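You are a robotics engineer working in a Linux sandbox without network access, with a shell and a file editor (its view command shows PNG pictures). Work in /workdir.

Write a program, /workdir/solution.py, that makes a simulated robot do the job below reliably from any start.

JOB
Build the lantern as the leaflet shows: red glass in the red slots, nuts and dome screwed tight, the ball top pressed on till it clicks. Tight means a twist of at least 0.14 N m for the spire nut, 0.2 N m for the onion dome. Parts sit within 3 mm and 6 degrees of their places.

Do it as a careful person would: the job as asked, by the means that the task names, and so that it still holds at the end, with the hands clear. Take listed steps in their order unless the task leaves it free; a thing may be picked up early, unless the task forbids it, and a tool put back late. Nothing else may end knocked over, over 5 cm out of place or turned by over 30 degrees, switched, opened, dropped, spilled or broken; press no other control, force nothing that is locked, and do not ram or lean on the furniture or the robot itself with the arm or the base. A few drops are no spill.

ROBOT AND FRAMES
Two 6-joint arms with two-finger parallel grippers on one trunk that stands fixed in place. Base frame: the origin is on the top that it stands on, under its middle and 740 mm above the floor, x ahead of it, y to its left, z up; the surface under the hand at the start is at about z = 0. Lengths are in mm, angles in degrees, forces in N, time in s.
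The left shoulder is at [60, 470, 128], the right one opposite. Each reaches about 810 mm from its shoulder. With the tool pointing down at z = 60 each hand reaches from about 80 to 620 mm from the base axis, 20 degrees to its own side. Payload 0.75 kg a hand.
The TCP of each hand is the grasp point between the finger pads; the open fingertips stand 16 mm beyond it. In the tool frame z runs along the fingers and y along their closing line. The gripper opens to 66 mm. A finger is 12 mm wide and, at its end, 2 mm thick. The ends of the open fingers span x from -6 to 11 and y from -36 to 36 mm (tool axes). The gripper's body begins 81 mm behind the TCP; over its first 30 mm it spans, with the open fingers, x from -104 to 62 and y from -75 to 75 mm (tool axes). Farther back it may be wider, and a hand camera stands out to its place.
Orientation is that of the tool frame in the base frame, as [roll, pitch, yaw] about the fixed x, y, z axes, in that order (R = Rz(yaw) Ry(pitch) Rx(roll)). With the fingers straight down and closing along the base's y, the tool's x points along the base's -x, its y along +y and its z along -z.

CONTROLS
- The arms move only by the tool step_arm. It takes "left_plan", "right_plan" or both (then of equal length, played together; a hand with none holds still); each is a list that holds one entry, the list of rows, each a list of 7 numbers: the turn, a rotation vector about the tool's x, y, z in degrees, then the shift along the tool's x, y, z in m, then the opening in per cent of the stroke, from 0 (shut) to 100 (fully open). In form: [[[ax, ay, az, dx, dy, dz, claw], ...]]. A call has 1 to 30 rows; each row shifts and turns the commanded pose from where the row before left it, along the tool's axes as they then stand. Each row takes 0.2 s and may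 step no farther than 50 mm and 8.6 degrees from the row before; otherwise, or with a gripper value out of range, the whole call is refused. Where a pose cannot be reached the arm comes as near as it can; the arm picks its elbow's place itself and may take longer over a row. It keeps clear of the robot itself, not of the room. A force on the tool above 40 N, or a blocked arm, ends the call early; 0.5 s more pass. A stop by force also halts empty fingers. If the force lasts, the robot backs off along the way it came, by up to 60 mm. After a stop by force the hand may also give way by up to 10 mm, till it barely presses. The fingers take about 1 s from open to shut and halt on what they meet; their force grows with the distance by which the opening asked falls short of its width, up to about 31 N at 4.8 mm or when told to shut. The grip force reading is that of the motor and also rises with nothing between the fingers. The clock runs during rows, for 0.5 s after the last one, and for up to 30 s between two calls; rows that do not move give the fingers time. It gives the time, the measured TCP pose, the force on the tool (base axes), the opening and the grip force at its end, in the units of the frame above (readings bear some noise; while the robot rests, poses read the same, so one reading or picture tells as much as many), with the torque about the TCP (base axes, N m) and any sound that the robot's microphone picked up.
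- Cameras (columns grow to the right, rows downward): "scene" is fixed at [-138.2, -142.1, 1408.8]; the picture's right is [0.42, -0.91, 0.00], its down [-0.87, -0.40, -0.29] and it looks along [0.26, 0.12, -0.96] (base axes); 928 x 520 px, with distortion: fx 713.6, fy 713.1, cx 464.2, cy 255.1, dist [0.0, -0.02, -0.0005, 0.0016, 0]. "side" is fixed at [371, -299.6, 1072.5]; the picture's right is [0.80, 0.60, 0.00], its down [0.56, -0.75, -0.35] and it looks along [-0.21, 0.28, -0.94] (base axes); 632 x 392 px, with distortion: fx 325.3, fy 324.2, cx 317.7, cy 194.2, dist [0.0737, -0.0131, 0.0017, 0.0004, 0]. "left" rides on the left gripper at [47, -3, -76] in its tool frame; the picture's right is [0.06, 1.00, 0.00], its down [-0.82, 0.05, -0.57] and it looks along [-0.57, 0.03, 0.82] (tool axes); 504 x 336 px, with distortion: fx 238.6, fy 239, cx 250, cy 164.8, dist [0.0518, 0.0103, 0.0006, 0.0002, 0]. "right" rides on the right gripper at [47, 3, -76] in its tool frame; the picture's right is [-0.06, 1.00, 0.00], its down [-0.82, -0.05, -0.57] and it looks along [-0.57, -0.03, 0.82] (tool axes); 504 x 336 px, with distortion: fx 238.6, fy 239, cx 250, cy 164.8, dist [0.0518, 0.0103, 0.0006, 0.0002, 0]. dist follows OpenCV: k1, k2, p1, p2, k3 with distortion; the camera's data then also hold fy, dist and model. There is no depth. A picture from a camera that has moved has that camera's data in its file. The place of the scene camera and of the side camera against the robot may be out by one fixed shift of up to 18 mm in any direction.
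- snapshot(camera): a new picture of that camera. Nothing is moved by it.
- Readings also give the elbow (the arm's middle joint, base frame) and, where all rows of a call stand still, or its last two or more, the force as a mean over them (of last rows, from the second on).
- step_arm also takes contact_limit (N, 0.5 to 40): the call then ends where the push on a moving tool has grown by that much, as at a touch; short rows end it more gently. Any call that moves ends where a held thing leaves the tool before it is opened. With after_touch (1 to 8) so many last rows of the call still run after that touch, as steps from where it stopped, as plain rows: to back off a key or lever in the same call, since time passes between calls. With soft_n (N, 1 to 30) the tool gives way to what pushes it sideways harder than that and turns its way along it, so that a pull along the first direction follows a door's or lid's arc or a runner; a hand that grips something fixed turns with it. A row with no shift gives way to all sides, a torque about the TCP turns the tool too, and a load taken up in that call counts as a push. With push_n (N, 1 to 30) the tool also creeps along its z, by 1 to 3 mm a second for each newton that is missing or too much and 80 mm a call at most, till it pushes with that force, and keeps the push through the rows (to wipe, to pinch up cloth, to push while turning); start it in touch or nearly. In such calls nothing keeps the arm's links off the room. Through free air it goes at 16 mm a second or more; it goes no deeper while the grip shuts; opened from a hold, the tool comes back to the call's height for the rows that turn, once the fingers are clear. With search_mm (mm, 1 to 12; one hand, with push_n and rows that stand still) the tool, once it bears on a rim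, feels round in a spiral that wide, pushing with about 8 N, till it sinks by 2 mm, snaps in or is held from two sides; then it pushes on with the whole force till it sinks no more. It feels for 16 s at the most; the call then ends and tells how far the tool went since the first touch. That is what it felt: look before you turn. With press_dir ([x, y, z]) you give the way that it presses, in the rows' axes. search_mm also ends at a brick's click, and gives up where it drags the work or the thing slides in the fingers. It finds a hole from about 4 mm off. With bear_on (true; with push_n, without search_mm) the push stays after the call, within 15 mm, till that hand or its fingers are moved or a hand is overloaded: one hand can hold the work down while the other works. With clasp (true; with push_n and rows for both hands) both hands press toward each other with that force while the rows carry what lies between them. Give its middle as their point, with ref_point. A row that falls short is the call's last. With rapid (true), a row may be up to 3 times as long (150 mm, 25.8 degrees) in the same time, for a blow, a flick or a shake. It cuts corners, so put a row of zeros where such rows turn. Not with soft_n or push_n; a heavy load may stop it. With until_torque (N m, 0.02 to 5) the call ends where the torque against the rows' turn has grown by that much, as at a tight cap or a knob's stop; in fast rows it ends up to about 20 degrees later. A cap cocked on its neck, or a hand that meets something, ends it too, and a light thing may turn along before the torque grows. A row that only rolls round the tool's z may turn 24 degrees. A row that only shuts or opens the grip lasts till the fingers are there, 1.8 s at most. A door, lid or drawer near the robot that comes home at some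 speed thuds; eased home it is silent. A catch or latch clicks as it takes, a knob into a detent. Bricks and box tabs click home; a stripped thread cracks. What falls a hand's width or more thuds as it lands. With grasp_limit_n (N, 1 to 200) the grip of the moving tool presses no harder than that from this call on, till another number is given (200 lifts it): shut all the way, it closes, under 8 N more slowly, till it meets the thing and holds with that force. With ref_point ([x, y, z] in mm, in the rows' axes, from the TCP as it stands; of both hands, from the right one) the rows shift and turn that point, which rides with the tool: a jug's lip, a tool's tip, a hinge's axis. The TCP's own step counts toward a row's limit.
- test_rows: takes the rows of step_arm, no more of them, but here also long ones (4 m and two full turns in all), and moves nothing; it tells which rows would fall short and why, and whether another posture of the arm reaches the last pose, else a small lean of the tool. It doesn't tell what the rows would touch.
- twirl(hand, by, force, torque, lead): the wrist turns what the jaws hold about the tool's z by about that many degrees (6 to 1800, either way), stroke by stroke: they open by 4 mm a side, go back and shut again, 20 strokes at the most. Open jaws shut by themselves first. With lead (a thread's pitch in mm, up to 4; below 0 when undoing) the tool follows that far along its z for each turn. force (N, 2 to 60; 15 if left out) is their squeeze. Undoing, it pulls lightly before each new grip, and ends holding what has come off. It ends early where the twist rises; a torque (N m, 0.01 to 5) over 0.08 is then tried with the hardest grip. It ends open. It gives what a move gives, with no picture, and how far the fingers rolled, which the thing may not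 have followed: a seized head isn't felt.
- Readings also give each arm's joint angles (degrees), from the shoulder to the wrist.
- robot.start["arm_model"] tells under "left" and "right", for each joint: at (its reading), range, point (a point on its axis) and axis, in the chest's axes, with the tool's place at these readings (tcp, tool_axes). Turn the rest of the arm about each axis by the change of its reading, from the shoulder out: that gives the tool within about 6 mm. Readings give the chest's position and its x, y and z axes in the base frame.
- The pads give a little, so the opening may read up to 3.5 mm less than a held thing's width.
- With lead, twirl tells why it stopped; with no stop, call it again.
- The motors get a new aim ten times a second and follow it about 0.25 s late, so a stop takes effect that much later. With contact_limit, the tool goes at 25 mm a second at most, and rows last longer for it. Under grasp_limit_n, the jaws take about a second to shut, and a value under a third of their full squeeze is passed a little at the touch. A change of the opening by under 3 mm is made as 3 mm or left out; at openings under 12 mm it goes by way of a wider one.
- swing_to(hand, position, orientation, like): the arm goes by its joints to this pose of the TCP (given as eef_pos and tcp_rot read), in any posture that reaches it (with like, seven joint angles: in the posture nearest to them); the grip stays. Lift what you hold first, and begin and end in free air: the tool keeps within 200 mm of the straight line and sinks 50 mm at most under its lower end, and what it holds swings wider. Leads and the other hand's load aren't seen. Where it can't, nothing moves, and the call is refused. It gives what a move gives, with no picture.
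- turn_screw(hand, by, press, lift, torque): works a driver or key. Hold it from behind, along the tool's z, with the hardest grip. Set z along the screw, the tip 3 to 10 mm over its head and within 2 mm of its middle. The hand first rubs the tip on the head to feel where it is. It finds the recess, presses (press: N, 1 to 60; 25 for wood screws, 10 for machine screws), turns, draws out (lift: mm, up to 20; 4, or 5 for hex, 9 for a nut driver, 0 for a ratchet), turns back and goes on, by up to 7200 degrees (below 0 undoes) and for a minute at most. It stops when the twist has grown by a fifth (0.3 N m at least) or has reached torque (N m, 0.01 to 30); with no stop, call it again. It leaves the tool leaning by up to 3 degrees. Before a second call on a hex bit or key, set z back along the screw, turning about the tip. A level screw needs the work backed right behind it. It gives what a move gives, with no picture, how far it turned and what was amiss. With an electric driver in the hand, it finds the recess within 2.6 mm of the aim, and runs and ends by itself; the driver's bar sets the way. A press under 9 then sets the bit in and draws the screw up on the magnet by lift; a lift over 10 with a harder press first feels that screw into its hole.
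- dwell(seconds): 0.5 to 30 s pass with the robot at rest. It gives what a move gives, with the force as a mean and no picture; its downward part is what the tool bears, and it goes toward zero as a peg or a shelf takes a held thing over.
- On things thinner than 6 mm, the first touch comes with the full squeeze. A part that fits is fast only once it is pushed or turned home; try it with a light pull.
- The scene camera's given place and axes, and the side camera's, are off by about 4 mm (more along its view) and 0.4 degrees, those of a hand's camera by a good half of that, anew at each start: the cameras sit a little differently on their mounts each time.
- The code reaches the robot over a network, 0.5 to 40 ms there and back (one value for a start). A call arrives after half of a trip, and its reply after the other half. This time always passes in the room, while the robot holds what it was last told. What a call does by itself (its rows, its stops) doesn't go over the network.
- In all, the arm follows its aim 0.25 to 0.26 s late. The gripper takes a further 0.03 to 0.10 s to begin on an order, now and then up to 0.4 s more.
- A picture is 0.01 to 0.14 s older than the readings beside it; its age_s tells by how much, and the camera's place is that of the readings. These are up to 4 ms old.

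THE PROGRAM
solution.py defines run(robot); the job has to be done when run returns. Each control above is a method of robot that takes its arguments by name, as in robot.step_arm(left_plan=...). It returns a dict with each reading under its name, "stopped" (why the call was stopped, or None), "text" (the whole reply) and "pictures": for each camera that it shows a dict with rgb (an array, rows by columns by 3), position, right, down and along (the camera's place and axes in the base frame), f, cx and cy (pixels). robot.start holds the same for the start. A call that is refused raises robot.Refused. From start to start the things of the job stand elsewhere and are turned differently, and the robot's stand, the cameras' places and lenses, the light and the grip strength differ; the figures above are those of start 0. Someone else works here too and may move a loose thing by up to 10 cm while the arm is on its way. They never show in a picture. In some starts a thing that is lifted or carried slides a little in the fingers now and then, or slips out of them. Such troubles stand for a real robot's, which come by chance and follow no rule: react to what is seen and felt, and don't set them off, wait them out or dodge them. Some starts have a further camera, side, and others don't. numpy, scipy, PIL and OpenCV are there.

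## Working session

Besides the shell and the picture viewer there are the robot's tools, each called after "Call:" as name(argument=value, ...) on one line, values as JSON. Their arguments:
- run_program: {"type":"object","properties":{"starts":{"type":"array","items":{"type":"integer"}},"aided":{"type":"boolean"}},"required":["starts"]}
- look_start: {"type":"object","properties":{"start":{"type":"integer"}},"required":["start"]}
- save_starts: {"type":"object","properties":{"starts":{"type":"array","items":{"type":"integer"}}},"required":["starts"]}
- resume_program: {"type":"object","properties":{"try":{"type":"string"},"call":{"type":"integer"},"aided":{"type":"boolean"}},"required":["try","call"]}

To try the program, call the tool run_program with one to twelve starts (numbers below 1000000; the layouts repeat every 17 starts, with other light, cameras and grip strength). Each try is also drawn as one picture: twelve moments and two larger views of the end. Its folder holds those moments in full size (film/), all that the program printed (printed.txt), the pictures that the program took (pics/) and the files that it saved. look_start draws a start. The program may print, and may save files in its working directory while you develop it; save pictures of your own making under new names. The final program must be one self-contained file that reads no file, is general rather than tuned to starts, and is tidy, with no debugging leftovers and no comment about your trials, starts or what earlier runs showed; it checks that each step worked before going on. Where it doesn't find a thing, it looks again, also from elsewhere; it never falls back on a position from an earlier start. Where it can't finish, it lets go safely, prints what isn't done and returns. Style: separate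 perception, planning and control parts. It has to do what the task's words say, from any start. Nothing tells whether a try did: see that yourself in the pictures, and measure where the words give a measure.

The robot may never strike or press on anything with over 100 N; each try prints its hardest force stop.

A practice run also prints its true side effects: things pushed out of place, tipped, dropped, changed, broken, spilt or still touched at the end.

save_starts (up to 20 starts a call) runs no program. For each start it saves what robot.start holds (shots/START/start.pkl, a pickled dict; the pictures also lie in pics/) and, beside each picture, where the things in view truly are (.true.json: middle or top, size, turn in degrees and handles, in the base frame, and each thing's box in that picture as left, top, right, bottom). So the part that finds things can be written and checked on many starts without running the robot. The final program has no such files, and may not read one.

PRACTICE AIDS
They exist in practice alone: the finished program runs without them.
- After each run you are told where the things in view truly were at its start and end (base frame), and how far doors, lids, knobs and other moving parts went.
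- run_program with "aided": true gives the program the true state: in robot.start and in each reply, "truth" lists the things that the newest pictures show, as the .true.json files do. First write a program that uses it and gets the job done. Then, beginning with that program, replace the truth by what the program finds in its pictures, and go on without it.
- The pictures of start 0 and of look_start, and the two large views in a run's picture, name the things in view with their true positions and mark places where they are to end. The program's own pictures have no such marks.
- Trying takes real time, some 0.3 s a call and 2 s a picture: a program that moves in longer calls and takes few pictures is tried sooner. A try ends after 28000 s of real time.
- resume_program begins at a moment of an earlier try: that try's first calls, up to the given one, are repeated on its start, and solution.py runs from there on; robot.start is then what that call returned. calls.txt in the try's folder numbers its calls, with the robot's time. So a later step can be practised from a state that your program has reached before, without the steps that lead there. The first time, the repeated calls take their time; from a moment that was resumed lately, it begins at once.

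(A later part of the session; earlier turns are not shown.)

```bash
cd /workdir; cat src/c_tracker.py src/d_world.py
```

```text
# ======================================================================================
# Perception: fitting shapes to pictures
# ======================================================================================

class Picture:
    """A camera picture with its lens model, its table mask and its edge maps."""

    def __init__(self, data):
        self.rgb = np.asarray(data["rgb"], np.uint8)
        self.height, self.width = self.rgb.shape[:2]
        self.focal = np.array([data["f"], data.get("fy", data["f"])])
        self.middle = np.array([data["cx"], data["cy"]])
        self.dist = np.array(data.get("dist", [0] * 5), float)
        blueness, _, light = self.colours()
        level = max(np.median(blueness[blueness > 0.06]), 0.09) if np.any(blueness > 0.06) else 0.15
        self.table = np.clip((blueness / level - 0.25) / 0.45, 0, 1).astype(np.float32)
        table_light = np.median(light[self.table > 0.7]) if np.any(self.table > 0.7) else 80
        self.robot = (self.table < 0.5) & (blueness > -0.06) & (light < 0.8 * table_light)

    def colours(self):
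        """Maps of how blue, how red and how light the picture is."""
        red, green, blue = np.moveaxis(cv2.GaussianBlur(self.rgb.astype(np.float32), (0, 0), 0.8), 2, 0)
        total = red + green + blue + 20
        return (blue - red) / total, (red - 2 * green + blue) / total, total / 3

    @lru_cache(maxsize=3)
    def gradient(self):
        smooth = cv2.GaussianBlur(self.rgb.astype(np.float32), (0, 0), 0.6)
        return np.dstack([cv2.Scharr(smooth, -1, 1, 0), cv2.Scharr(smooth, -1, 0, 1)]) / 32

    def project(self, points):
        x, y = (points[:, :2] / np.maximum(points[:, 2:], 1)).T
        k1, k2, p1, p2, _ = self.dist
        r2 = x * x + y * y
        scale = 1 + np.minimum(r2, 3) * (k1 + k2 * np.minimum(r2, 3))
        return np.c_[x * scale + 2 * p1 * x * y + p2 * (r2 + 2 * x * x),
                     y * scale + 2 * p2 * x * y + p1 * (r2 + 2 * y * y)] * self.focal + self.middle

    def rays(self, pixels):
        """The directions of the pixels, with a depth of 1."""
        pixels = np.asarray(pixels, float).reshape(-1, 2)
        rays = np.c_[(pixels - self.middle) / self.focal, np.ones(len(pixels))]
        for _ in range(6):
            rays[:, :2] += 0.85 * (pixels - self.project(rays)) / self.focal
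        return rays

    def inside(self, pixels, margin=3):
        return np.all((pixels >= margin) & (pixels <= (self.width - 1 - margin, self.height - 1 - margin)), axis=-1)

    @lru_cache(maxsize=8)
    def edge_map(self, blur=0.0):
        """Per pixel: the edge strength with its doubled direction (2), and the table mask's slope (2)."""
        if blur:
            return cv2.GaussianBlur(self.edge_map(), (0, 0), blur) * np.float32(np.hypot(1, blur))
        gx, gy = self.gradient()[..., :3], self.gradient()[..., 3:]
        a, b = np.einsum("ijk,ijk->ij", gx - gy, gx + gy), 2 * np.einsum("ijk,ijk->ij", gx, gy)
        strength = np.sqrt(np.hypot(a, b)) + 1e-3
        gain = 1 / (strength * (strength + 14))
        return np.dstack([a * gain, b * gain, cv2.Scharr(self.table, -1, 1, 0) / 16, cv2.Scharr(self.table, -1, 0, 1) / 16])


def sample(image, pixels):
    """Bilinear values of an image at a 2-D array of pixels."""
    pixels = pixels.astype(np.float32)
    return cv2.remap(image, pixels[..., 0], pixels[..., 1], cv2.INTER_LINEAR)


def covered(others, ends, reach=1.0, shrink=0.0):
    """Which rays from the camera to the ends meet one of the (shape, pose in the camera) pairs."""
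    result = np.zeros(len(ends), bool)
    for shape, T in others:
        back = inverse(T)
        result |= shape.hit(back[:3, 3], carry(back, ends), reach, shrink)
    return result


class Outline:
    """The visible edge points of a shape at a pose in the camera, and how they move with a twist of it."""

    def __init__(self, picture, shape, T, others, spacing=3.0):
        self.picture = picture
        eye = inverse(T)[:3, 3]
        rows = shape.edge_samples(eye, spacing / picture.focal[0])
        points = carry(T, rows[:, :3])
        keep = (points[:, 2] > 20) & picture.inside(picture.project(points))
        rows, points = rows[keep], points[keep]
        keep = ~shape.hit(eye, rows[:, :3], 0.997, 0.25) & ~covered(others, points, 0.99, -0.6)
        rows, points = rows[keep], points[keep]
        self.local, self.weight = rows[:, :3], rows[:, 10]
        self.pixels = picture.project(points)
        along = unit(picture.project(points + 0.1 * rows[:, 3:6] @ T[:3, :3].T) - self.pixels)
        out = picture.project(points + 0.1 * rows[:, 6:9] @ T[:3, :3].T) - self.pixels
        normals = along[:, ::-1] * (1, -1)
        self.normals = normals * np.where(np.sum(normals * out, axis=1) < 0, -1, 1)[:, None]
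        beside = picture.rays(self.pixels + 2.5 * self.normals)
        self.on_table = (rows[:, 9] > 0) & ~covered([(shape, T)] + others, beside, 2000)
        self.motion = np.stack([(picture.project(carry(T @ from_twist(step), self.local)) - self.pixels) / 0.01
                                for step in 0.01 * np.eye(6)], axis=2)

    def scores(self, twists, blur):
        """How well the edge points lie on edges of the picture after each of the twists."""
        pick = slice(None, None, max(1, len(self.local) // 250))
        pixels = self.pixels[pick] + np.tensordot(twists, self.motion[pick], (1, 2))
        nx, ny = self.normals[pick].T
        table = 1.5 * self.on_table[pick]
        wanted = np.c_[nx * nx - ny * ny, 2 * nx * ny, nx * table, ny * table] * self.weight[pick, None]
        found = sample(self.picture.edge_map(blur), pixels)
        return found.reshape(len(twists), -1) @ wanted.ravel().astype(np.float32) / self.weight[pick].sum()

    def candidates(self, reach=4.0, step=0.5):
        """For each point, the offsets along its normal at which the picture has an edge, and their strengths."""
        offsets = np.arange(-reach - step, reach + 1.5 * step, step)
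        along = self.normals[:, None, ::-1] * (1, -1)
        pixels = self.pixels[:, None] + offsets[None, :, None] * self.normals[:, None]
        gradient = sum(sample(self.picture.gradient(), pixels + k * along) for k in (-1, 0, 1)) / 3
        across, lengthwise = [np.linalg.norm(gradient[..., :3] * d[..., :1] + gradient[..., 3:] * d[..., 1:], axis=2)
                              for d in (self.normals[:, None], along)]
        left, middle, right = across[:, :-2], across[:, 1:-1], across[:, 2:]
        peak = (middle >= left) & (middle > right)
        places = offsets[1:-1] + step * np.clip((left - right) / (2 * (left + right - 2 * middle) - 1e-6), -0.5, 0.5)
        strength = np.maximum(middle - lengthwise[:, 1:-1] - 2, 0)
        strength = strength / (strength + 10)
        outer, inner = [sample(self.picture.table, pixels[:, 1:-1] + k * self.normals[:, None]) for k in (2, -1.5)]
        strength *= np.where(self.on_table[:, None], 0.35 + 1.3 * np.clip(outer - inner, 0, 1), 1)
        return places, strength * peak


class Fit:
    """A shape's pose in the camera, the information that the picture gave on it, and how well it matches."""

    def __init__(self, T, information, match, count, cost):
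        self.T, self.information, self.match, self.count, self.cost = T, information, match, count, cost


def rough_twists(outline, covariance, rng, keep=3):
    """The twists, drawn from the covariance and then bred, that bring the outline best onto edges."""
    root = np.linalg.cholesky(covariance)
    spread = np.sqrt(np.mean(np.sum((outline.motion @ root) ** 2, axis=(1, 2))))
    blur = next(b for b in (1.0, 2.0, 4.0) if spread < 3 * b or b == 4.0)
    draws, step = 1.3 * rng.standard_normal((2000 if spread > 2 else 300, 6)), 0.45
    draws[0] = 0
    while True:
        for _ in range(2):
            merit = outline.scores(draws @ root.T, blur) - 0.004 * np.sum(draws ** 2, axis=1)
            best = draws[np.argsort(-merit)[:25]]
            draws = np.vstack([best, np.repeat(best, 20, axis=0) + step * rng.standard_normal((500, 6))])
            step *= 0.7
        if blur == 1.0:
            break
        blur /= 2
    chosen = []
    for twist in best @ root.T:
        if all(np.abs(outline.motion @ (twist - other)).mean() > 0.8 for other in chosen):
            chosen.append(twist)
    return chosen[:keep]


def refine(picture, shape, expected, covariance, others, twist):
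    """Pulls the outline onto the nearest edges, starting at expected @ twist."""
    stiffness = np.linalg.inv(covariance)
    for widths in ((2.0, 1.5, 1.2, 1.0), (1.0, 0.8, 0.7, 0.7)):
        outline = Outline(picture, shape, expected @ from_twist(twist), others)
        count = len(outline.local)
        if count < 8:
            return None
        places, strengths = outline.candidates()
        slopes = np.einsum("ni,nij->nj", outline.normals, outline.motion)
        trust = outline.weight * min(1.0, (30 / count) ** 0.7) / 0.5 ** 2
        change = np.zeros(6)
        for width in widths:
            shares = strengths * np.exp(-0.5 * ((places - (slopes @ change)[:, None]) / width) ** 2)
            support = shares.sum(axis=1)
            targets = np.sum(shares * places, axis=1) / (support + 1e-9)
            weights = trust * support / (support + 0.2)
            information = slopes.T @ (slopes * weights[:, None])
            change = np.linalg.solve(information + stiffness, slopes.T @ (weights * targets) - stiffness @ twist)
        twist = to_twist(from_twist(twist) @ from_twist(change))
    match = np.average(np.minimum(shares.max(axis=1) / 0.5, 1), weights=outline.weight)
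    return Fit(expected @ from_twist(twist), information, match, count, twist @ stiffness @ twist)


def locate(picture, shape, expected, covariance, others):
    """Fits a shape near its expected pose in the camera; the covariance is that of a twist in its own axes."""
    covariance = covariance + 1e-4 * np.eye(6)
    outline = Outline(picture, shape, expected, others)
    if len(outline.local) < 8:
        return None
    starts = rough_twists(outline, covariance, np.random.default_rng(0))
    fits = [refine(picture, shape, expected, covariance, others, twist) for twist in starts]
    return max((f for f in fits if f), key=lambda f: f.match - 0.003 * f.cost, default=None)


# ======================================================================================
# Perception: the estimate of the arms' errors and of where the things are
# ======================================================================================

class Kinematics:
    """One arm. Its joints: heading, upper arm and forearm from upright, forearm roll, wrist bend, hand roll."""

    def __init__(self, start, side):
        model = start["arm_model"][side]
        shoulder, elbow, wrist = np.array(model["point"], float)[[1, 3, 5]]
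        self.shoulder = shoulder + start["chest position"]
        self.upper, self.fore = np.linalg.norm(elbow - shoulder), np.linalg.norm(wrist - elbow)
        self.hand = np.linalg.norm(model["tcp"] - wrist)

    def frames(self, q):
        """The poses of the elbow, the wrist and the tool."""
        elbow = pose(self.shoulder) @ turn(2, q[0]) @ turn(1, q[1]) @ pose((0, 0, self.upper)) @ turn(1, q[2])
        wrist = elbow @ pose((0, 0, self.fore)) @ turn(2, q[3]) @ turn(1, q[4])
        return elbow, wrist, wrist @ turn(2, q[5]) @ pose((0, 0, self.hand))

    def elbow_back(self, q):
        """The corner of the upper arm, which stands out behind the elbow."""
        return carry(pose(self.shoulder) @ turn(2, q[0]) @ turn(1, q[1]), (-59, 0, self.upper - 12))

    def forward(self, q):
        return self.frames(q)[2]

    def joints(self, T):
        """The joints for a tool pose, elbow up; None where it is out of reach."""
        d = T[:3, 3] - self.hand * T[:3, 2] - self.shoulder
        length, a, b = np.linalg.norm(d), self.upper, self.fore
        if not abs(a - b) + 1 < length < a + b:
            return None
        slope = np.arctan2(np.hypot(d[0], d[1]), d[2]) / RAD
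        upper = slope - np.arccos((a * a + length ** 2 - b * b) / (2 * a * length)) / RAD
        fore = slope + np.arccos((b * b + length ** 2 - a * a) / (2 * b * length)) / RAD
        M = (turn(2, heading(d)) @ turn(1, fore))[:3, :3].T @ T[:3, :3]
        return np.array([heading(d), upper, fore - upper, heading(M[:2, 2]),
                         np.arccos(np.clip(M[2, 2], -1, 1)) / RAD, heading((-M[2, 0], M[2, 1]))])

    @staticmethod
    def sag(q):
        """Numbers that grow with the weight on the shoulder, the elbow and the wrist."""
        upper, fore, hand = np.sin(np.cumsum(q[[1, 2, 4]]) * RAD)
        return np.array([0.7 * upper + 0.4 * fore + 0.1 * hand, 0.4 * fore + 0.1 * hand, 0.1 * hand])


class Thing:
    """A part, or a hand's camera. Its pose in its parent (a Thing, a Hand or None) is rest @ twist."""

    def __init__(self, kind, index):
        self.kind, self.index = kind, index
        self.parent, self.rest, self.place = None, np.eye(4), None
        self.lost, self.fitted, self.grip = kind is not None, False, kind and kind.grip


class Hand:
    """What is known of one hand: its readings, and where its errors lie in the state.

    The errors are the joints' offsets, their sag under weight, and what is left over in the present posture.
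    """

    OFFSETS, SAGS, LEFT_OVER = (0.6, 0.8, 0.8, 1.2, 1.5, 3.0), (0.4, 0.5, 1.5), (0.04, 0.05, 0.05, 0.08, 0.08, 0.08)

    def __init__(self, start, side, index):
        self.side, self.index = side, index
        self.kinematics = Kinematics(start, side)
        self.camera, self.lost = None, False
        self.read(start)

    def read(self, reply):
        rotation = Rotation.from_euler("xyz", reply[self.side + "_tcp_rot"], degrees=True).as_matrix()
        self.reading = pose(reply[self.side + "_eef_pos"], rotation)
        self.q = self.kinematics.joints(self.reading)
        self.width = reply[self.side + "_gripper_width"]


class View:
    """A hand's picture, with the joints and the openings of both hands at the time."""

    def __init__(self, hands, hand, data):
        self.hand, self.picture = hand, Picture(data)
        self.widths, self.joints = {h: h.width for h in hands}, {h: h.q for h in hands}
        self.joints[hand] = hand.kinematics.joints(camera_pose(data) @ inverse(hand.camera.rest))


def camera_pose(data):
    return pose(data["position"], Rotation.from_matrix(np.array([data["right"], data["down"], data["along"]]).T).as_matrix())


class World:
    """A Kalman filter over the joints' errors, the cameras' mounts and the poses of the things."""

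    VIEW_NOISE = np.array([0.2, 0.2, 0.3, 0.07, 0.07, 0.07])

    def __init__(self, start):
        self.x, self.P = np.zeros(0), np.zeros((0, 0))
        self.things, self.hands = [], {}
        self.far_wall, self.right_wall = 680.0, -570.0
        for side in ("left", "right"):
            hand = self.hands[side] = Hand(start, side, self.grow(Hand.OFFSETS + Hand.SAGS + Hand.LEFT_OVER))
            axes = Rotation.from_matrix(np.array(start["arm_model"][side]["tool_axes"]).T).as_matrix()
            hand.camera = Thing(None, self.grow([1.6, 1.8, 3, 0.2, 0.2, 0.2]))
            hand.camera.parent = hand
            hand.camera.rest = inverse(pose(hand.reading[:3, 3], axes)) @ camera_pose(start["pictures"][side])
        self.fixtures = [(POLE, np.eye(4))] + [(ARM_FOOT, planar(*h.kinematics.shoulder[:2])) for h in self.hands.values()]

    def copy(self):
        """A world to try out further things in."""
        trial = copy.copy(self)
        trial.x, trial.P, trial.things = self.x.copy(), self.P.copy(), list(self.things)
        return trial

    def grow(self, sigmas):
        n = len(self.x)
        self.x = np.r_[self.x, np.zeros(len(sigmas))]
        self.P = np.pad(self.P, (0, len(sigmas)))
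        self.P[n:, n:] = np.diag(np.square(sigmas))
        return np.arange(n, len(self.x))

    def add(self, kind):
        """A thing whose place is not known yet."""
        self.things.append(Thing(kind, self.grow(np.zeros(6))))
        return self.things[-1]

    def present(self, without=()):
        """The things whose places are known."""
        return [t for t in self.things if t not in without and not any(node.lost for node in lineage(t))]

    def floor(self):
        """The height that empty hands keep while a long part may stand anywhere."""
        return OVER_LONG_PARTS if any(t.kind.is_long for t in set(self.things) - set(self.present())) else 0.0

    def children(self, parent):
        return [t for t in self.things if t.parent is parent and not t.lost]

    def assembly(self, thing):
        """The shape of a thing together with all that stands on it."""
        children = self.children(thing)
        if not children:
            return thing.kind.shape
        return Shape(thing.kind.shape.solids + [s.moved(t.rest) for t in children for s in t.kind.shape.solids])

    def put(self, thing, parent, rest, sigmas):
        """Gives a thing a new parent and pose in it, and forgets what was known of its old one."""
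        thing.parent, thing.rest, thing.place, thing.lost = parent, rest, None, False
        self.x[thing.index] = self.P[thing.index] = self.P[:, thing.index] = 0
        self.loosen(thing, sigmas)

    def change_posture(self, hand):
        """Forgets those errors of an arm that held only where it was."""
        index = hand.index[-6:]
        self.x[index] = self.P[index] = self.P[:, index] = 0
        self.P[index, index] = np.square(Hand.LEFT_OVER)

    def lose(self, thing):
        """Notes that a thing is no longer where it was; tells where that was."""
        T = self.pose(thing)
        self.put(thing, None, T, np.zeros(6))
        thing.lost = True
        return carry(T, thing.kind.shape.centre)

    def loosen(self, thing, sigmas):
        """Allows for a thing having moved by about this twist."""
        sigmas = np.asarray(sigmas, float)
        self.P[np.ix_(thing.index, thing.index)] += np.diag(sigmas ** 2) if sigmas.ndim == 1 else sigmas

    def joint_errors(self, hand, q, x=None):
        errors = (self.x if x is None else x)[hand.index]
        sag = errors[6:9] * hand.kinematics.sag(q)
        return errors[:6] + (0, sag[0], sag[1], 0, sag[2], 0) + errors[9:]

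    def pose(self, node, view=None, x=None):
        """The true pose of a thing or a tool, now or at the time of a view."""
        x = self.x if x is None else x
        if node is None:
            return np.eye(4)
        if isinstance(node, Hand):
            q = view.joints[node] if view else node.q
            return node.kinematics.forward(q + self.joint_errors(node, q, x))
        return self.pose(node.parent, view, x) @ node.rest @ from_twist(x[node.index])

    def relative(self, thing, frame, view=None, x=None):
        return inverse(self.pose(frame, view, x)) @ self.pose(thing, view, x)

    def slopes(self, thing, frame, view=None):
        """How a thing's pose in a frame twists with the state."""
        back = inverse(self.relative(thing, frame, view))
        H = np.zeros((6, len(self.x)))
        for node in lineage(thing) ^ lineage(frame):
            for i in node.index:
                x = self.x.copy()
                x[i] += 0.01
                H[:, i] = to_twist(back @ self.relative(thing, frame, view, x)) / 0.01
        return H

    def spread(self, thing, frame, point=(0, 0, 0)):
        """The standard error of a point of a thing as seen from a frame, in mm."""
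        H = self.slopes(thing, frame)
        H = H[:3] + np.cross(H[3:].T * RAD, point).T
        return np.sqrt(np.linalg.eigvalsh(H @ self.P @ H.T).max())

    def solids(self, view=None, without=(), but=None):
        """Pairs of shape and pose for the robot's fixed parts, all things, and the hands but one."""
        pairs = self.fixtures + [(t.kind.shape, self.pose(t, view)) for t in self.present(without)]
        for hand in self.hands.values():
            if hand is not but:
                pairs += self.fingers(hand, view) + [(HAND_BODY, self.pose(hand, view))]
        return pairs

    def fingers(self, hand, view=None):
        width = view.widths[hand] if view else hand.width
        return [(shape, self.pose(hand, view) @ pose((0, side * width / 2, 0))) for side, shape in FINGERS.items()]

    def in_view(self, view, without=()):
        """Pairs of shape and pose in the camera, for all that a view may show."""
        back = inverse(self.pose(view.hand.camera, view))
        return [(shape, back @ T) for shape, T in self.fingers(view.hand, view) + self.solids(view, without, view.hand)]

    def shows(self, view, thing):
        """Whether a good part of a thing's edges should be seen in a view."""
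        T = self.relative(thing, view.hand.camera, view)
        return len(Outline(view.picture, thing.kind.shape, T, self.in_view(view, [thing])).local) > 80

    def fit(self, view, thing, spread=0.0):
        """Fits a thing to a view; spread is the covariance of a move that it may have made."""
        H = self.slopes(thing, view.hand.camera, view)
        covariance = H @ self.P @ H.T + np.diag(self.VIEW_NOISE ** 2) + spread
        return locate(view.picture, thing.kind.shape, self.relative(thing, view.hand.camera, view), covariance,
                      self.in_view(view, [thing]))

    def absorb(self, view, thing, fit):
        """Updates the state with a fit."""
        H = self.slopes(thing, view.hand.camera, view)
        noise = np.diag(self.VIEW_NOISE ** 2)
        prior = H @ self.P @ H.T + noise + 1e-4 * np.eye(6)
        stiffness = np.linalg.inv(prior)
        gain = self.P @ H.T @ stiffness
        self.x = self.x + gain @ to_twist(inverse(self.relative(thing, view.hand.camera, view)) @ fit.T)
        self.P = self.P - gain @ (prior - np.linalg.inv(stiffness + fit.information)) @ gain.T
        self.P = (self.P + self.P.T) / 2


def lineage(node):
    return set() if node is None else {node} | lineage(getattr(node, "parent", None))


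def level_spread(T, shift, yaw, height=0.3, lean=0.2):
    """The covariance of a thing at T that may lie elsewhere on a level surface."""
    R = np.kron(np.eye(2), T[:3, :3])
    return R.T @ np.diag(np.square([shift, shift, height, lean, lean, yaw])) @ R
```

```bash
cd /workdir; cat src/e_search.py
```

```text
# ======================================================================================
# Perception: searching the table, and telling colours and holes
# ======================================================================================

TABLE_AREA = np.array([(-20.0, -560.0), (780.0, 550.0)])


def is_big(shape):
    return shape.radius > 80


def resting_poses(kind):
    """The ways in which a thing can rest on the table: its pose over the origin, and the yaws that differ."""
    step = np.clip(400 / kind.shape.radius, 2, 15)
    yaws = np.arange(-20, 21, 2) if kind is LEAFLET else np.arange(0, kind.period or 1, step)
    poses = [(np.eye(4), yaws)]
    if kind.lying:
        lying = pose((0, 0, kind.lying)) @ turn(1, 90) @ turn(2, 90 * (kind is PANEL)) @ pose(-kind.shape.centre)
        poses.append((lying, np.arange(0, 360, 15)))
    return poses


class Survey:
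    """Maps of where some views show something other than the table and the things known on it."""

    def __init__(self, world, views, area, cell):
        self.cell, self.layers = cell, {}
        self.grid = np.dstack(np.meshgrid(*[np.arange(low, high, cell) for low, high in np.transpose(area)]))
        self.sources = []
        for view in views:
            picture = view.picture
            pixels = np.dstack(np.meshgrid(np.arange(1, picture.width, 3), np.arange(1, picture.height, 3)))
            hidden = covered(world.in_view(view), picture.rays(pixels), 2000, -2).reshape(pixels.shape[:2])
            hidden = cv2.resize(hidden.astype(np.float32), (picture.width, picture.height)) > 0.2
            seen = ~hidden & ~picture.robot
            self.sources.append((picture, inverse(world.pose(view.hand.camera, view)),
                                 (255 * np.dstack([(1 - picture.table) * seen, seen])).astype(np.uint8)))

    def layer(self, z):
        """How occupied the cells look at this height, and how surely some view shows each of them free."""
        if z not in self.layers:
            points = np.c_[self.grid.reshape(-1, 2), np.full(self.grid[..., 0].size, z)]
            total, free = np.zeros(self.grid.shape, np.float32), np.zeros(self.grid.shape[:2], np.float32)
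            for picture, back, evidence in self.sources:
                local = carry(back, points)
                pixels = np.where(local[:, 2:] > 30, np.clip(picture.project(local), -9, 2000), -9)
                found = sample(evidence, pixels.reshape(self.grid.shape)) / np.float32(255)
                total += found
                free = np.maximum(free, found[..., 1] - found[..., 0])
            self.layers[z] = total[..., 0] / np.maximum(total[..., 1], 1) * (1 - free / 2), np.where(total[..., 1] < 0.5, 0.6, free)
        return self.layers[z]

    def search(self, shape, rest, yaws):
        """For each cell, the best score of the shape resting there, and the yaw that gives it."""
        cloud = carry(rest, shape.cloud)
        slack = 7 if is_big(shape) else 3
        half = int((np.linalg.norm(cloud[:, :2], axis=1).max() + slack + 9) / self.cell) + 1
        flat = np.dstack(np.meshgrid(*[np.arange(-half, half + 1) * self.cell] * 2))
        heights = [3.0] if is_big(shape) else [float(round(share * cloud[:, 2].max())) for share in (0.1, 0.35, 0.6, 0.85)]
        sections = [shape.contains(carry(inverse(rest), np.c_[flat.reshape(-1, 2), np.full(flat[..., 0].size, z)]))
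                    .reshape(flat.shape[:2]).astype(np.float32) for z in heights]
        gap = cv2.distanceTransform((sum(sections) == 0).astype(np.uint8), cv2.DIST_L2, 5) * self.cell
        ring = ((gap > slack) & (gap < slack + 8)).astype(np.float32)
        weights = np.sqrt([section.sum() for section in sections])

        def response(image, template, yaw):
            turned = cv2.warpAffine(template, cv2.getRotationMatrix2D((half, half), -float(yaw), 1), template.shape)
            return cv2.filter2D(image.astype(np.float32), -1, turned / turned.sum(), borderType=cv2.BORDER_CONSTANT)

        scores = np.array([sum(w * response(self.layer(z)[0], section, yaw) for z, section, w in zip(heights, sections, weights) if w)
                           * response(self.layer(heights[0])[1], ring, yaw) for yaw in yaws]) / weights.sum()
        return scores.max(axis=0), yaws[scores.argmax(axis=0)]

    def candidates(self, kind, shape, count=1, around=None):
        """The best places for a thing, as pairs of score and pose, for each way of resting."""
        found = []
        for rest, yaws in resting_poses(kind):
            scores, best_yaws = self.search(shape, rest, yaws)
            if around is not None:
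                scores *= np.linalg.norm(self.grid - around[:2], axis=2) < 25
            for _ in range(count):
                cell = np.unravel_index(scores.argmax(), scores.shape)
                found.append((scores[cell], planar(*self.grid[cell], best_yaws[cell]) @ rest))
                scores[np.linalg.norm(self.grid - self.grid[cell], axis=2) < 0.8 * shape.radius + 10] = 0
        return sorted(found, key=lambda pair: -pair[0])

    def patches(self):
        """The middles of the small occupied patches, each with a score for how well it stands alone."""
        occupied, free = self.layer(8.0)
        mask = cv2.morphologyEx((occupied > 0.5).astype(np.uint8), cv2.MORPH_OPEN, np.ones((3, 3)))
        count, labels = cv2.connectedComponents(mask)
        found = []
        for patch in (labels == k for k in range(1, count)):
            size = patch.sum() * self.cell ** 2
            if 70 < size < 9000:
                gap = cv2.distanceTransform((~patch).astype(np.uint8), cv2.DIST_L2, 5) * self.cell
                alone = np.where(mask, 0, free)[(gap > 3) & (gap < 12)].mean()
                found.append((occupied[patch].mean() * alone * min(size / 150, 1), np.r_[self.grid[patch].mean(axis=0), 10]))
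        return found


class Hunt:
    """A search for a long part that may lie or lean anyhow, by what some views show beside the known things.

    The part counts as a ribbon along its axis: a panel's is flat, a column's faces the camera.
    A guess is a row of its middle, its axis and its direction across.
    """

    INSIDE = np.array(list(itertools.product(np.linspace(-0.9, 0.9, 7), (-0.7, 0, 0.7))))
    SIDES = np.array([[(u, side) for u in np.linspace(-0.9, 0.9, 7)] for side in (-1, 1)])
    ENDS = np.array([[(end, v) for v in (-0.7, 0, 0.7)] for end in (-1, 1)])

    def __init__(self, world, views, kind, area):
        self.kind, self.area, self.rng = kind, np.array(area), np.random.default_rng(0)
        self.half = np.array([kind.shape.centre[2], kind.shape.high[0] if kind is PANEL else 6.5])
        self.survey, self.sources = Survey(world, views, area, 4), []
        table = within_walls(world, TABLE_AREA)
        for picture, back, evidence in self.survey.sources:
            eye = inverse(back)[:3, 3]
            rays = picture.rays(np.dstack(np.meshgrid(np.arange(picture.width), np.arange(picture.height)))) @ back[:3, :3]
            ground = eye[:2] + rays[:, :2] * eye[2] / np.maximum(-rays[:, 2:], 1e-3)
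            on_table = np.all((ground > table[0]) & (ground < table[1]), axis=1).reshape(evidence.shape[:2])
            stuff = ((2.0 * evidence[..., 0] - evidence[..., 1]) * on_table / 255).astype(np.float32)
            self.sources.append((picture, back, eye, stuff))

    def scores(self, guesses, blur):
        """The area, in mm^2, of unexplained stuff less that of bare table under each guess, and a bonus for its edges."""
        total = np.zeros(len(guesses))
        for picture, back, eye, stuff in self.sources:
            sight = unit(guesses[:, 0] - eye)
            spans = guesses[:, 1:] * self.half[:, None]
            if self.kind is COLUMN:
                spans[:, 1] = self.half[1] * unit(np.cross(guesses[:, 1], sight))

            def pixels(points):
                local = carry(back, guesses[:, :1] + points.reshape(-1, 2) @ spans).reshape(-1, 3)
                return np.clip(picture.project(local), -9, 2000).reshape(len(guesses), -1, 2)

            area = 4 * np.abs(np.sum(np.cross(spans[:, 0], spans[:, 1]) * sight, axis=1))
            total += area * sample(stuff, pixels(self.INSIDE)).mean(axis=1)
            for lines, span in ((self.SIDES, spans[:, 0]), (self.ENDS, spans[:, 1])):
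                at = pixels(lines)
                found = sample(picture.edge_map(blur), at).reshape(len(guesses), 2, -1, 4).mean(axis=2)
                tx, ty = np.moveaxis(unit(np.diff(at.reshape(len(guesses), 2, -1, 2)[:, :, [0, -1]], axis=2)[:, :, 0]), 2, 0)
                support = found[..., 0] * (ty * ty - tx * tx) - found[..., 1] * 2 * tx * ty
                total += 10 * np.linalg.norm(np.cross(span, sight), axis=1) * (support - 0.15).sum(axis=1)
        return total

    def rested(self, guesses):
        """The guesses with true axes, raised out of the table."""
        axes = unit(guesses[:, 1])
        across = unit(np.cross(np.cross(axes, guesses[:, 2]), axes))
        drop = np.abs(np.c_[axes[:, 2], across[:, 2] if self.kind is PANEL else np.hypot(*axes[:, :2].T)]) @ self.half
        return np.stack([np.c_[guesses[:, 0, :2], np.maximum(guesses[:, 0, 2], drop + 1.2)], axes, across], axis=1)

    def first_guesses(self, count):
        """Guesses through the cells that look occupied; half of them lie nearly flat."""
        heights, cells = np.array([3.0, 15, 30, 55, 80]), self.survey.grid.reshape(-1, 2)
        weights = np.concatenate([self.survey.layer(z)[0].ravel() for z in heights]).astype(float) ** 3 + 1e-3
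        layer, cell = np.divmod(self.rng.choice(len(weights), count, p=weights / weights.sum()), len(cells))
        directions = self.rng.standard_normal((count, 2, 3))
        directions[::2, :, 2] *= 0.15
        guesses = self.rested(np.concatenate([np.c_[cells[cell], heights[layer]][:, None], directions], axis=1))
        guesses[:, 0] += np.einsum("ij,ijk->ik", self.rng.uniform(-1, 1, (count, 2)) * self.half, guesses[:, 1:])
        return self.rested(guesses)

    def candidates(self):
        """Pairs of score and pose, the best first. Each of the better guesses is bred on by itself."""
        guesses = self.first_guesses(20000)
        guesses = guesses[np.argsort(-self.scores(guesses, 4.0))[:96]]
        for step, blur, keep in ((9, 4.0, 96), (7, 4.0, 64), (6, 4.0, 48), (4, 2.0, 32), (3, 2.0, 32), (3, 2.0, 24),
                                 (2, 2.0, 16), (2, 1.0, 16), (1.4, 1.0, 12), (1, 1.0, 12), (0.7, 1.0, 12), (0.5, 1.0, 12)):
            brood = np.repeat(guesses[:keep, None], 4000 // keep, axis=1)
            brood[:, 1:] += step * self.rng.standard_normal(brood[:, 1:].shape) / np.r_[1.5, self.half][:, None]
            brood = self.rested(brood.reshape(-1, 3, 3))
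            scores = self.scores(brood, blur).reshape(keep, -1)
            order = np.argsort(-scores.max(axis=1))
            guesses = brood.reshape(keep, -1, 3, 3)[order, scores.argmax(axis=1)[order]]
        found = []
        for score, (middle, axis, across) in zip(np.sort(-scores.max(axis=1)), guesses):
            across = across if self.kind is PANEL else unit(np.cross(np.cross(axis, (0, 1e-6, 1)), axis))
            T = pose(middle - self.half[0] * axis, np.array([across, np.cross(axis, across), axis]).T)
            if all(np.linalg.norm(middle - other[1]) > 6 or abs(axis @ other[2][:3, 2]) < 0.98 for other in found):
                found.append((-score / len(self.sources), middle, T))
        return [(score, T) for score, _, T in found]


def right_way_up(kind, T, foot):
    """A long part's pose with its top at the higher end, or at the one away from where its foot was."""
    middle = carry(T, kind.shape.centre)
    return T if T[:3, 2] @ (unit((middle - foot) * (1, 1, 0)) + (0, 0, 2)) > 0 else end_over_end(kind, T)


def end_over_end(kind, T):
    return T @ pose(2 * kind.shape.centre) @ turn(0, 180)


def laid_flat(kind, T):
    """The pose of a long part that lies flat on the table, if T is near to one; else None."""
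    spans = itertools.product((-22, 22) if kind is PANEL else (0,), (0,), (0, kind.shape.high[2]))
    if carry(T, list(spans))[:, 2].max() > kind.lying + 5:
        return None
    x, y, _ = carry(T, kind.shape.centre)
    return planar(x, y, heading(T[:, 2])) @ resting_poses(kind)[1][0]


def table_edges(world, views):
    """How far the table top reaches ahead and to the right; walls may stand there."""
    survey = Survey(world, views, ((150, -760), (860, -250)), 4)
    xs, ys = survey.grid[0, :, 0], survey.grid[:, 0, 1]
    free = survey.layer(0.0)[1] > 0.8
    far = xs[free[ys > -500].mean(axis=0) > 0.3]
    right = ys[free[:, (xs > 250) & (xs < 600)].mean(axis=1) > 0.3]
    return far.max(initial=world.far_wall), right.min(initial=world.right_wall)


def within_walls(world, area):
    return np.clip(area, (TABLE_AREA[0, 0], world.right_wall + 15), (world.far_wall - 15, TABLE_AREA[1, 1]))


def overlap(world, view, shape, T, without=()):
    """How well a shape's silhouette at T agrees with what isn't table in a view, from 0 to 1; None if it's hidden."""
    picture, local = view.picture, inverse(world.pose(view.hand.camera, view)) @ T
    points = carry(local, shape.cloud)
    pixels = picture.project(points[points[:, 2] > 30])
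    pixels = pixels[picture.inside(pixels)]
    if len(pixels) < 0.4 * len(points):
        return None
    halo = 8 * picture.focal[0] / np.linalg.norm(carry(local, shape.centre))
    step = max(1.0, np.ptp(pixels, axis=0).max() / 110)
    window = np.dstack(np.meshgrid(*[np.arange(low - halo, high + halo, step)
                                     for low, high in zip(pixels.min(axis=0), pixels.max(axis=0))]))
    rays, size = picture.rays(window), window.shape[:2]
    body = covered([(shape, local)], rays, 2000).reshape(size)
    seen = picture.inside(window, 0) & ~covered(world.in_view(view, without), rays, 2000, -2).reshape(size)
    if np.sum(body & seen) < 0.4 * body.sum() + 10:
        return None
    near = cv2.distanceTransform((~body).astype(np.uint8), cv2.DIST_L2, 5) * step < halo
    best = 0.0
    for shift in itertools.product((-1.2, 0, 1.2), repeat=2):
        stuff = (1 - sample(picture.table, window + np.multiply(shift, step))) * seen
        best = max(best, np.sum(stuff * body) / (np.sum(body & seen) + np.sum(stuff * (near & ~body))))
    return best


def likeness(world, views, kind, T):
    """How well a thing, fitted near T, explains the views: its overlap plus the match of its edges; and its pose."""
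    trial, scores = world.copy(), []
    thing = trial.add(kind)
    trial.put(thing, None, T, level_spread(T, 2, 10))
    for view in views:
        fit = trial.fit(view, thing)
        if fit:
            trial.absorb(view, thing, fit)
        share = overlap(trial, view, kind.shape, trial.pose(thing), [thing])
        scores += [] if share is None else [share + (fit.match if fit else 0)]
    return np.mean(scores or 0), trial.pose(thing)


def redness(world, views, thing, points):
    """The mean redness of those points of a thing that the views show."""
    values = [np.zeros(1)]
    for view in views:
        local = carry(world.relative(thing, view.hand.camera, view), points)
        pixels = view.picture.project(local)
        seen = (local[:, 2] > 30) & view.picture.inside(pixels) & ~covered(world.in_view(view, [thing]), local, 0.98)
        values.append(sample(view.picture.colours()[1], np.clip(pixels, -9, 2000)[None])[0][seen])
    return np.concatenate(values).mean()


def red_slots(world, views, base):
    """The three red slots: those of odd or those of even number."""
    walls = list(itertools.product(np.arange(-15, 16, 5), (-3, 3), (6, 10)))
    even, odd = [redness(world, views, base, np.vstack([carry(slot_place(k), walls) for k in range(first, 6, 2)]))
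                 for first in (0, 1)]
    trace("slots", even, odd)
    return [0, 2, 4] if even > odd else [1, 3, 5]


def red_panels(world, views, panels):
    """The three reddest panels."""
    face = list(itertools.product(np.arange(-10, 11, 5), (0,), np.arange(30, 76, 5)))
    trace("panels", np.array([redness(world, views, panel, face) for panel in panels]))
    return sorted(panels, key=lambda panel: -redness(world, views, panel, face))[:3]


def sixth_turn_gain(world, views, thing):
    """How much better the base or the roof matches the views when it is turned by a sixth of a turn."""
    gain, tight = 0.0, np.diag([0.5, 0.5, 0.5, 0.2, 0.2, 0.3]) ** 2
    for view in views:
        T, others = world.relative(thing, view.hand.camera, view), world.in_view(view, [thing])
        fits = [refine(view.picture, thing.kind.shape, T @ turn(2, angle), tight, others, np.zeros(6)) for angle in (0, 60)]
        gain += fits[1].match - fits[0].match if all(fits) else 0
    return gain
```

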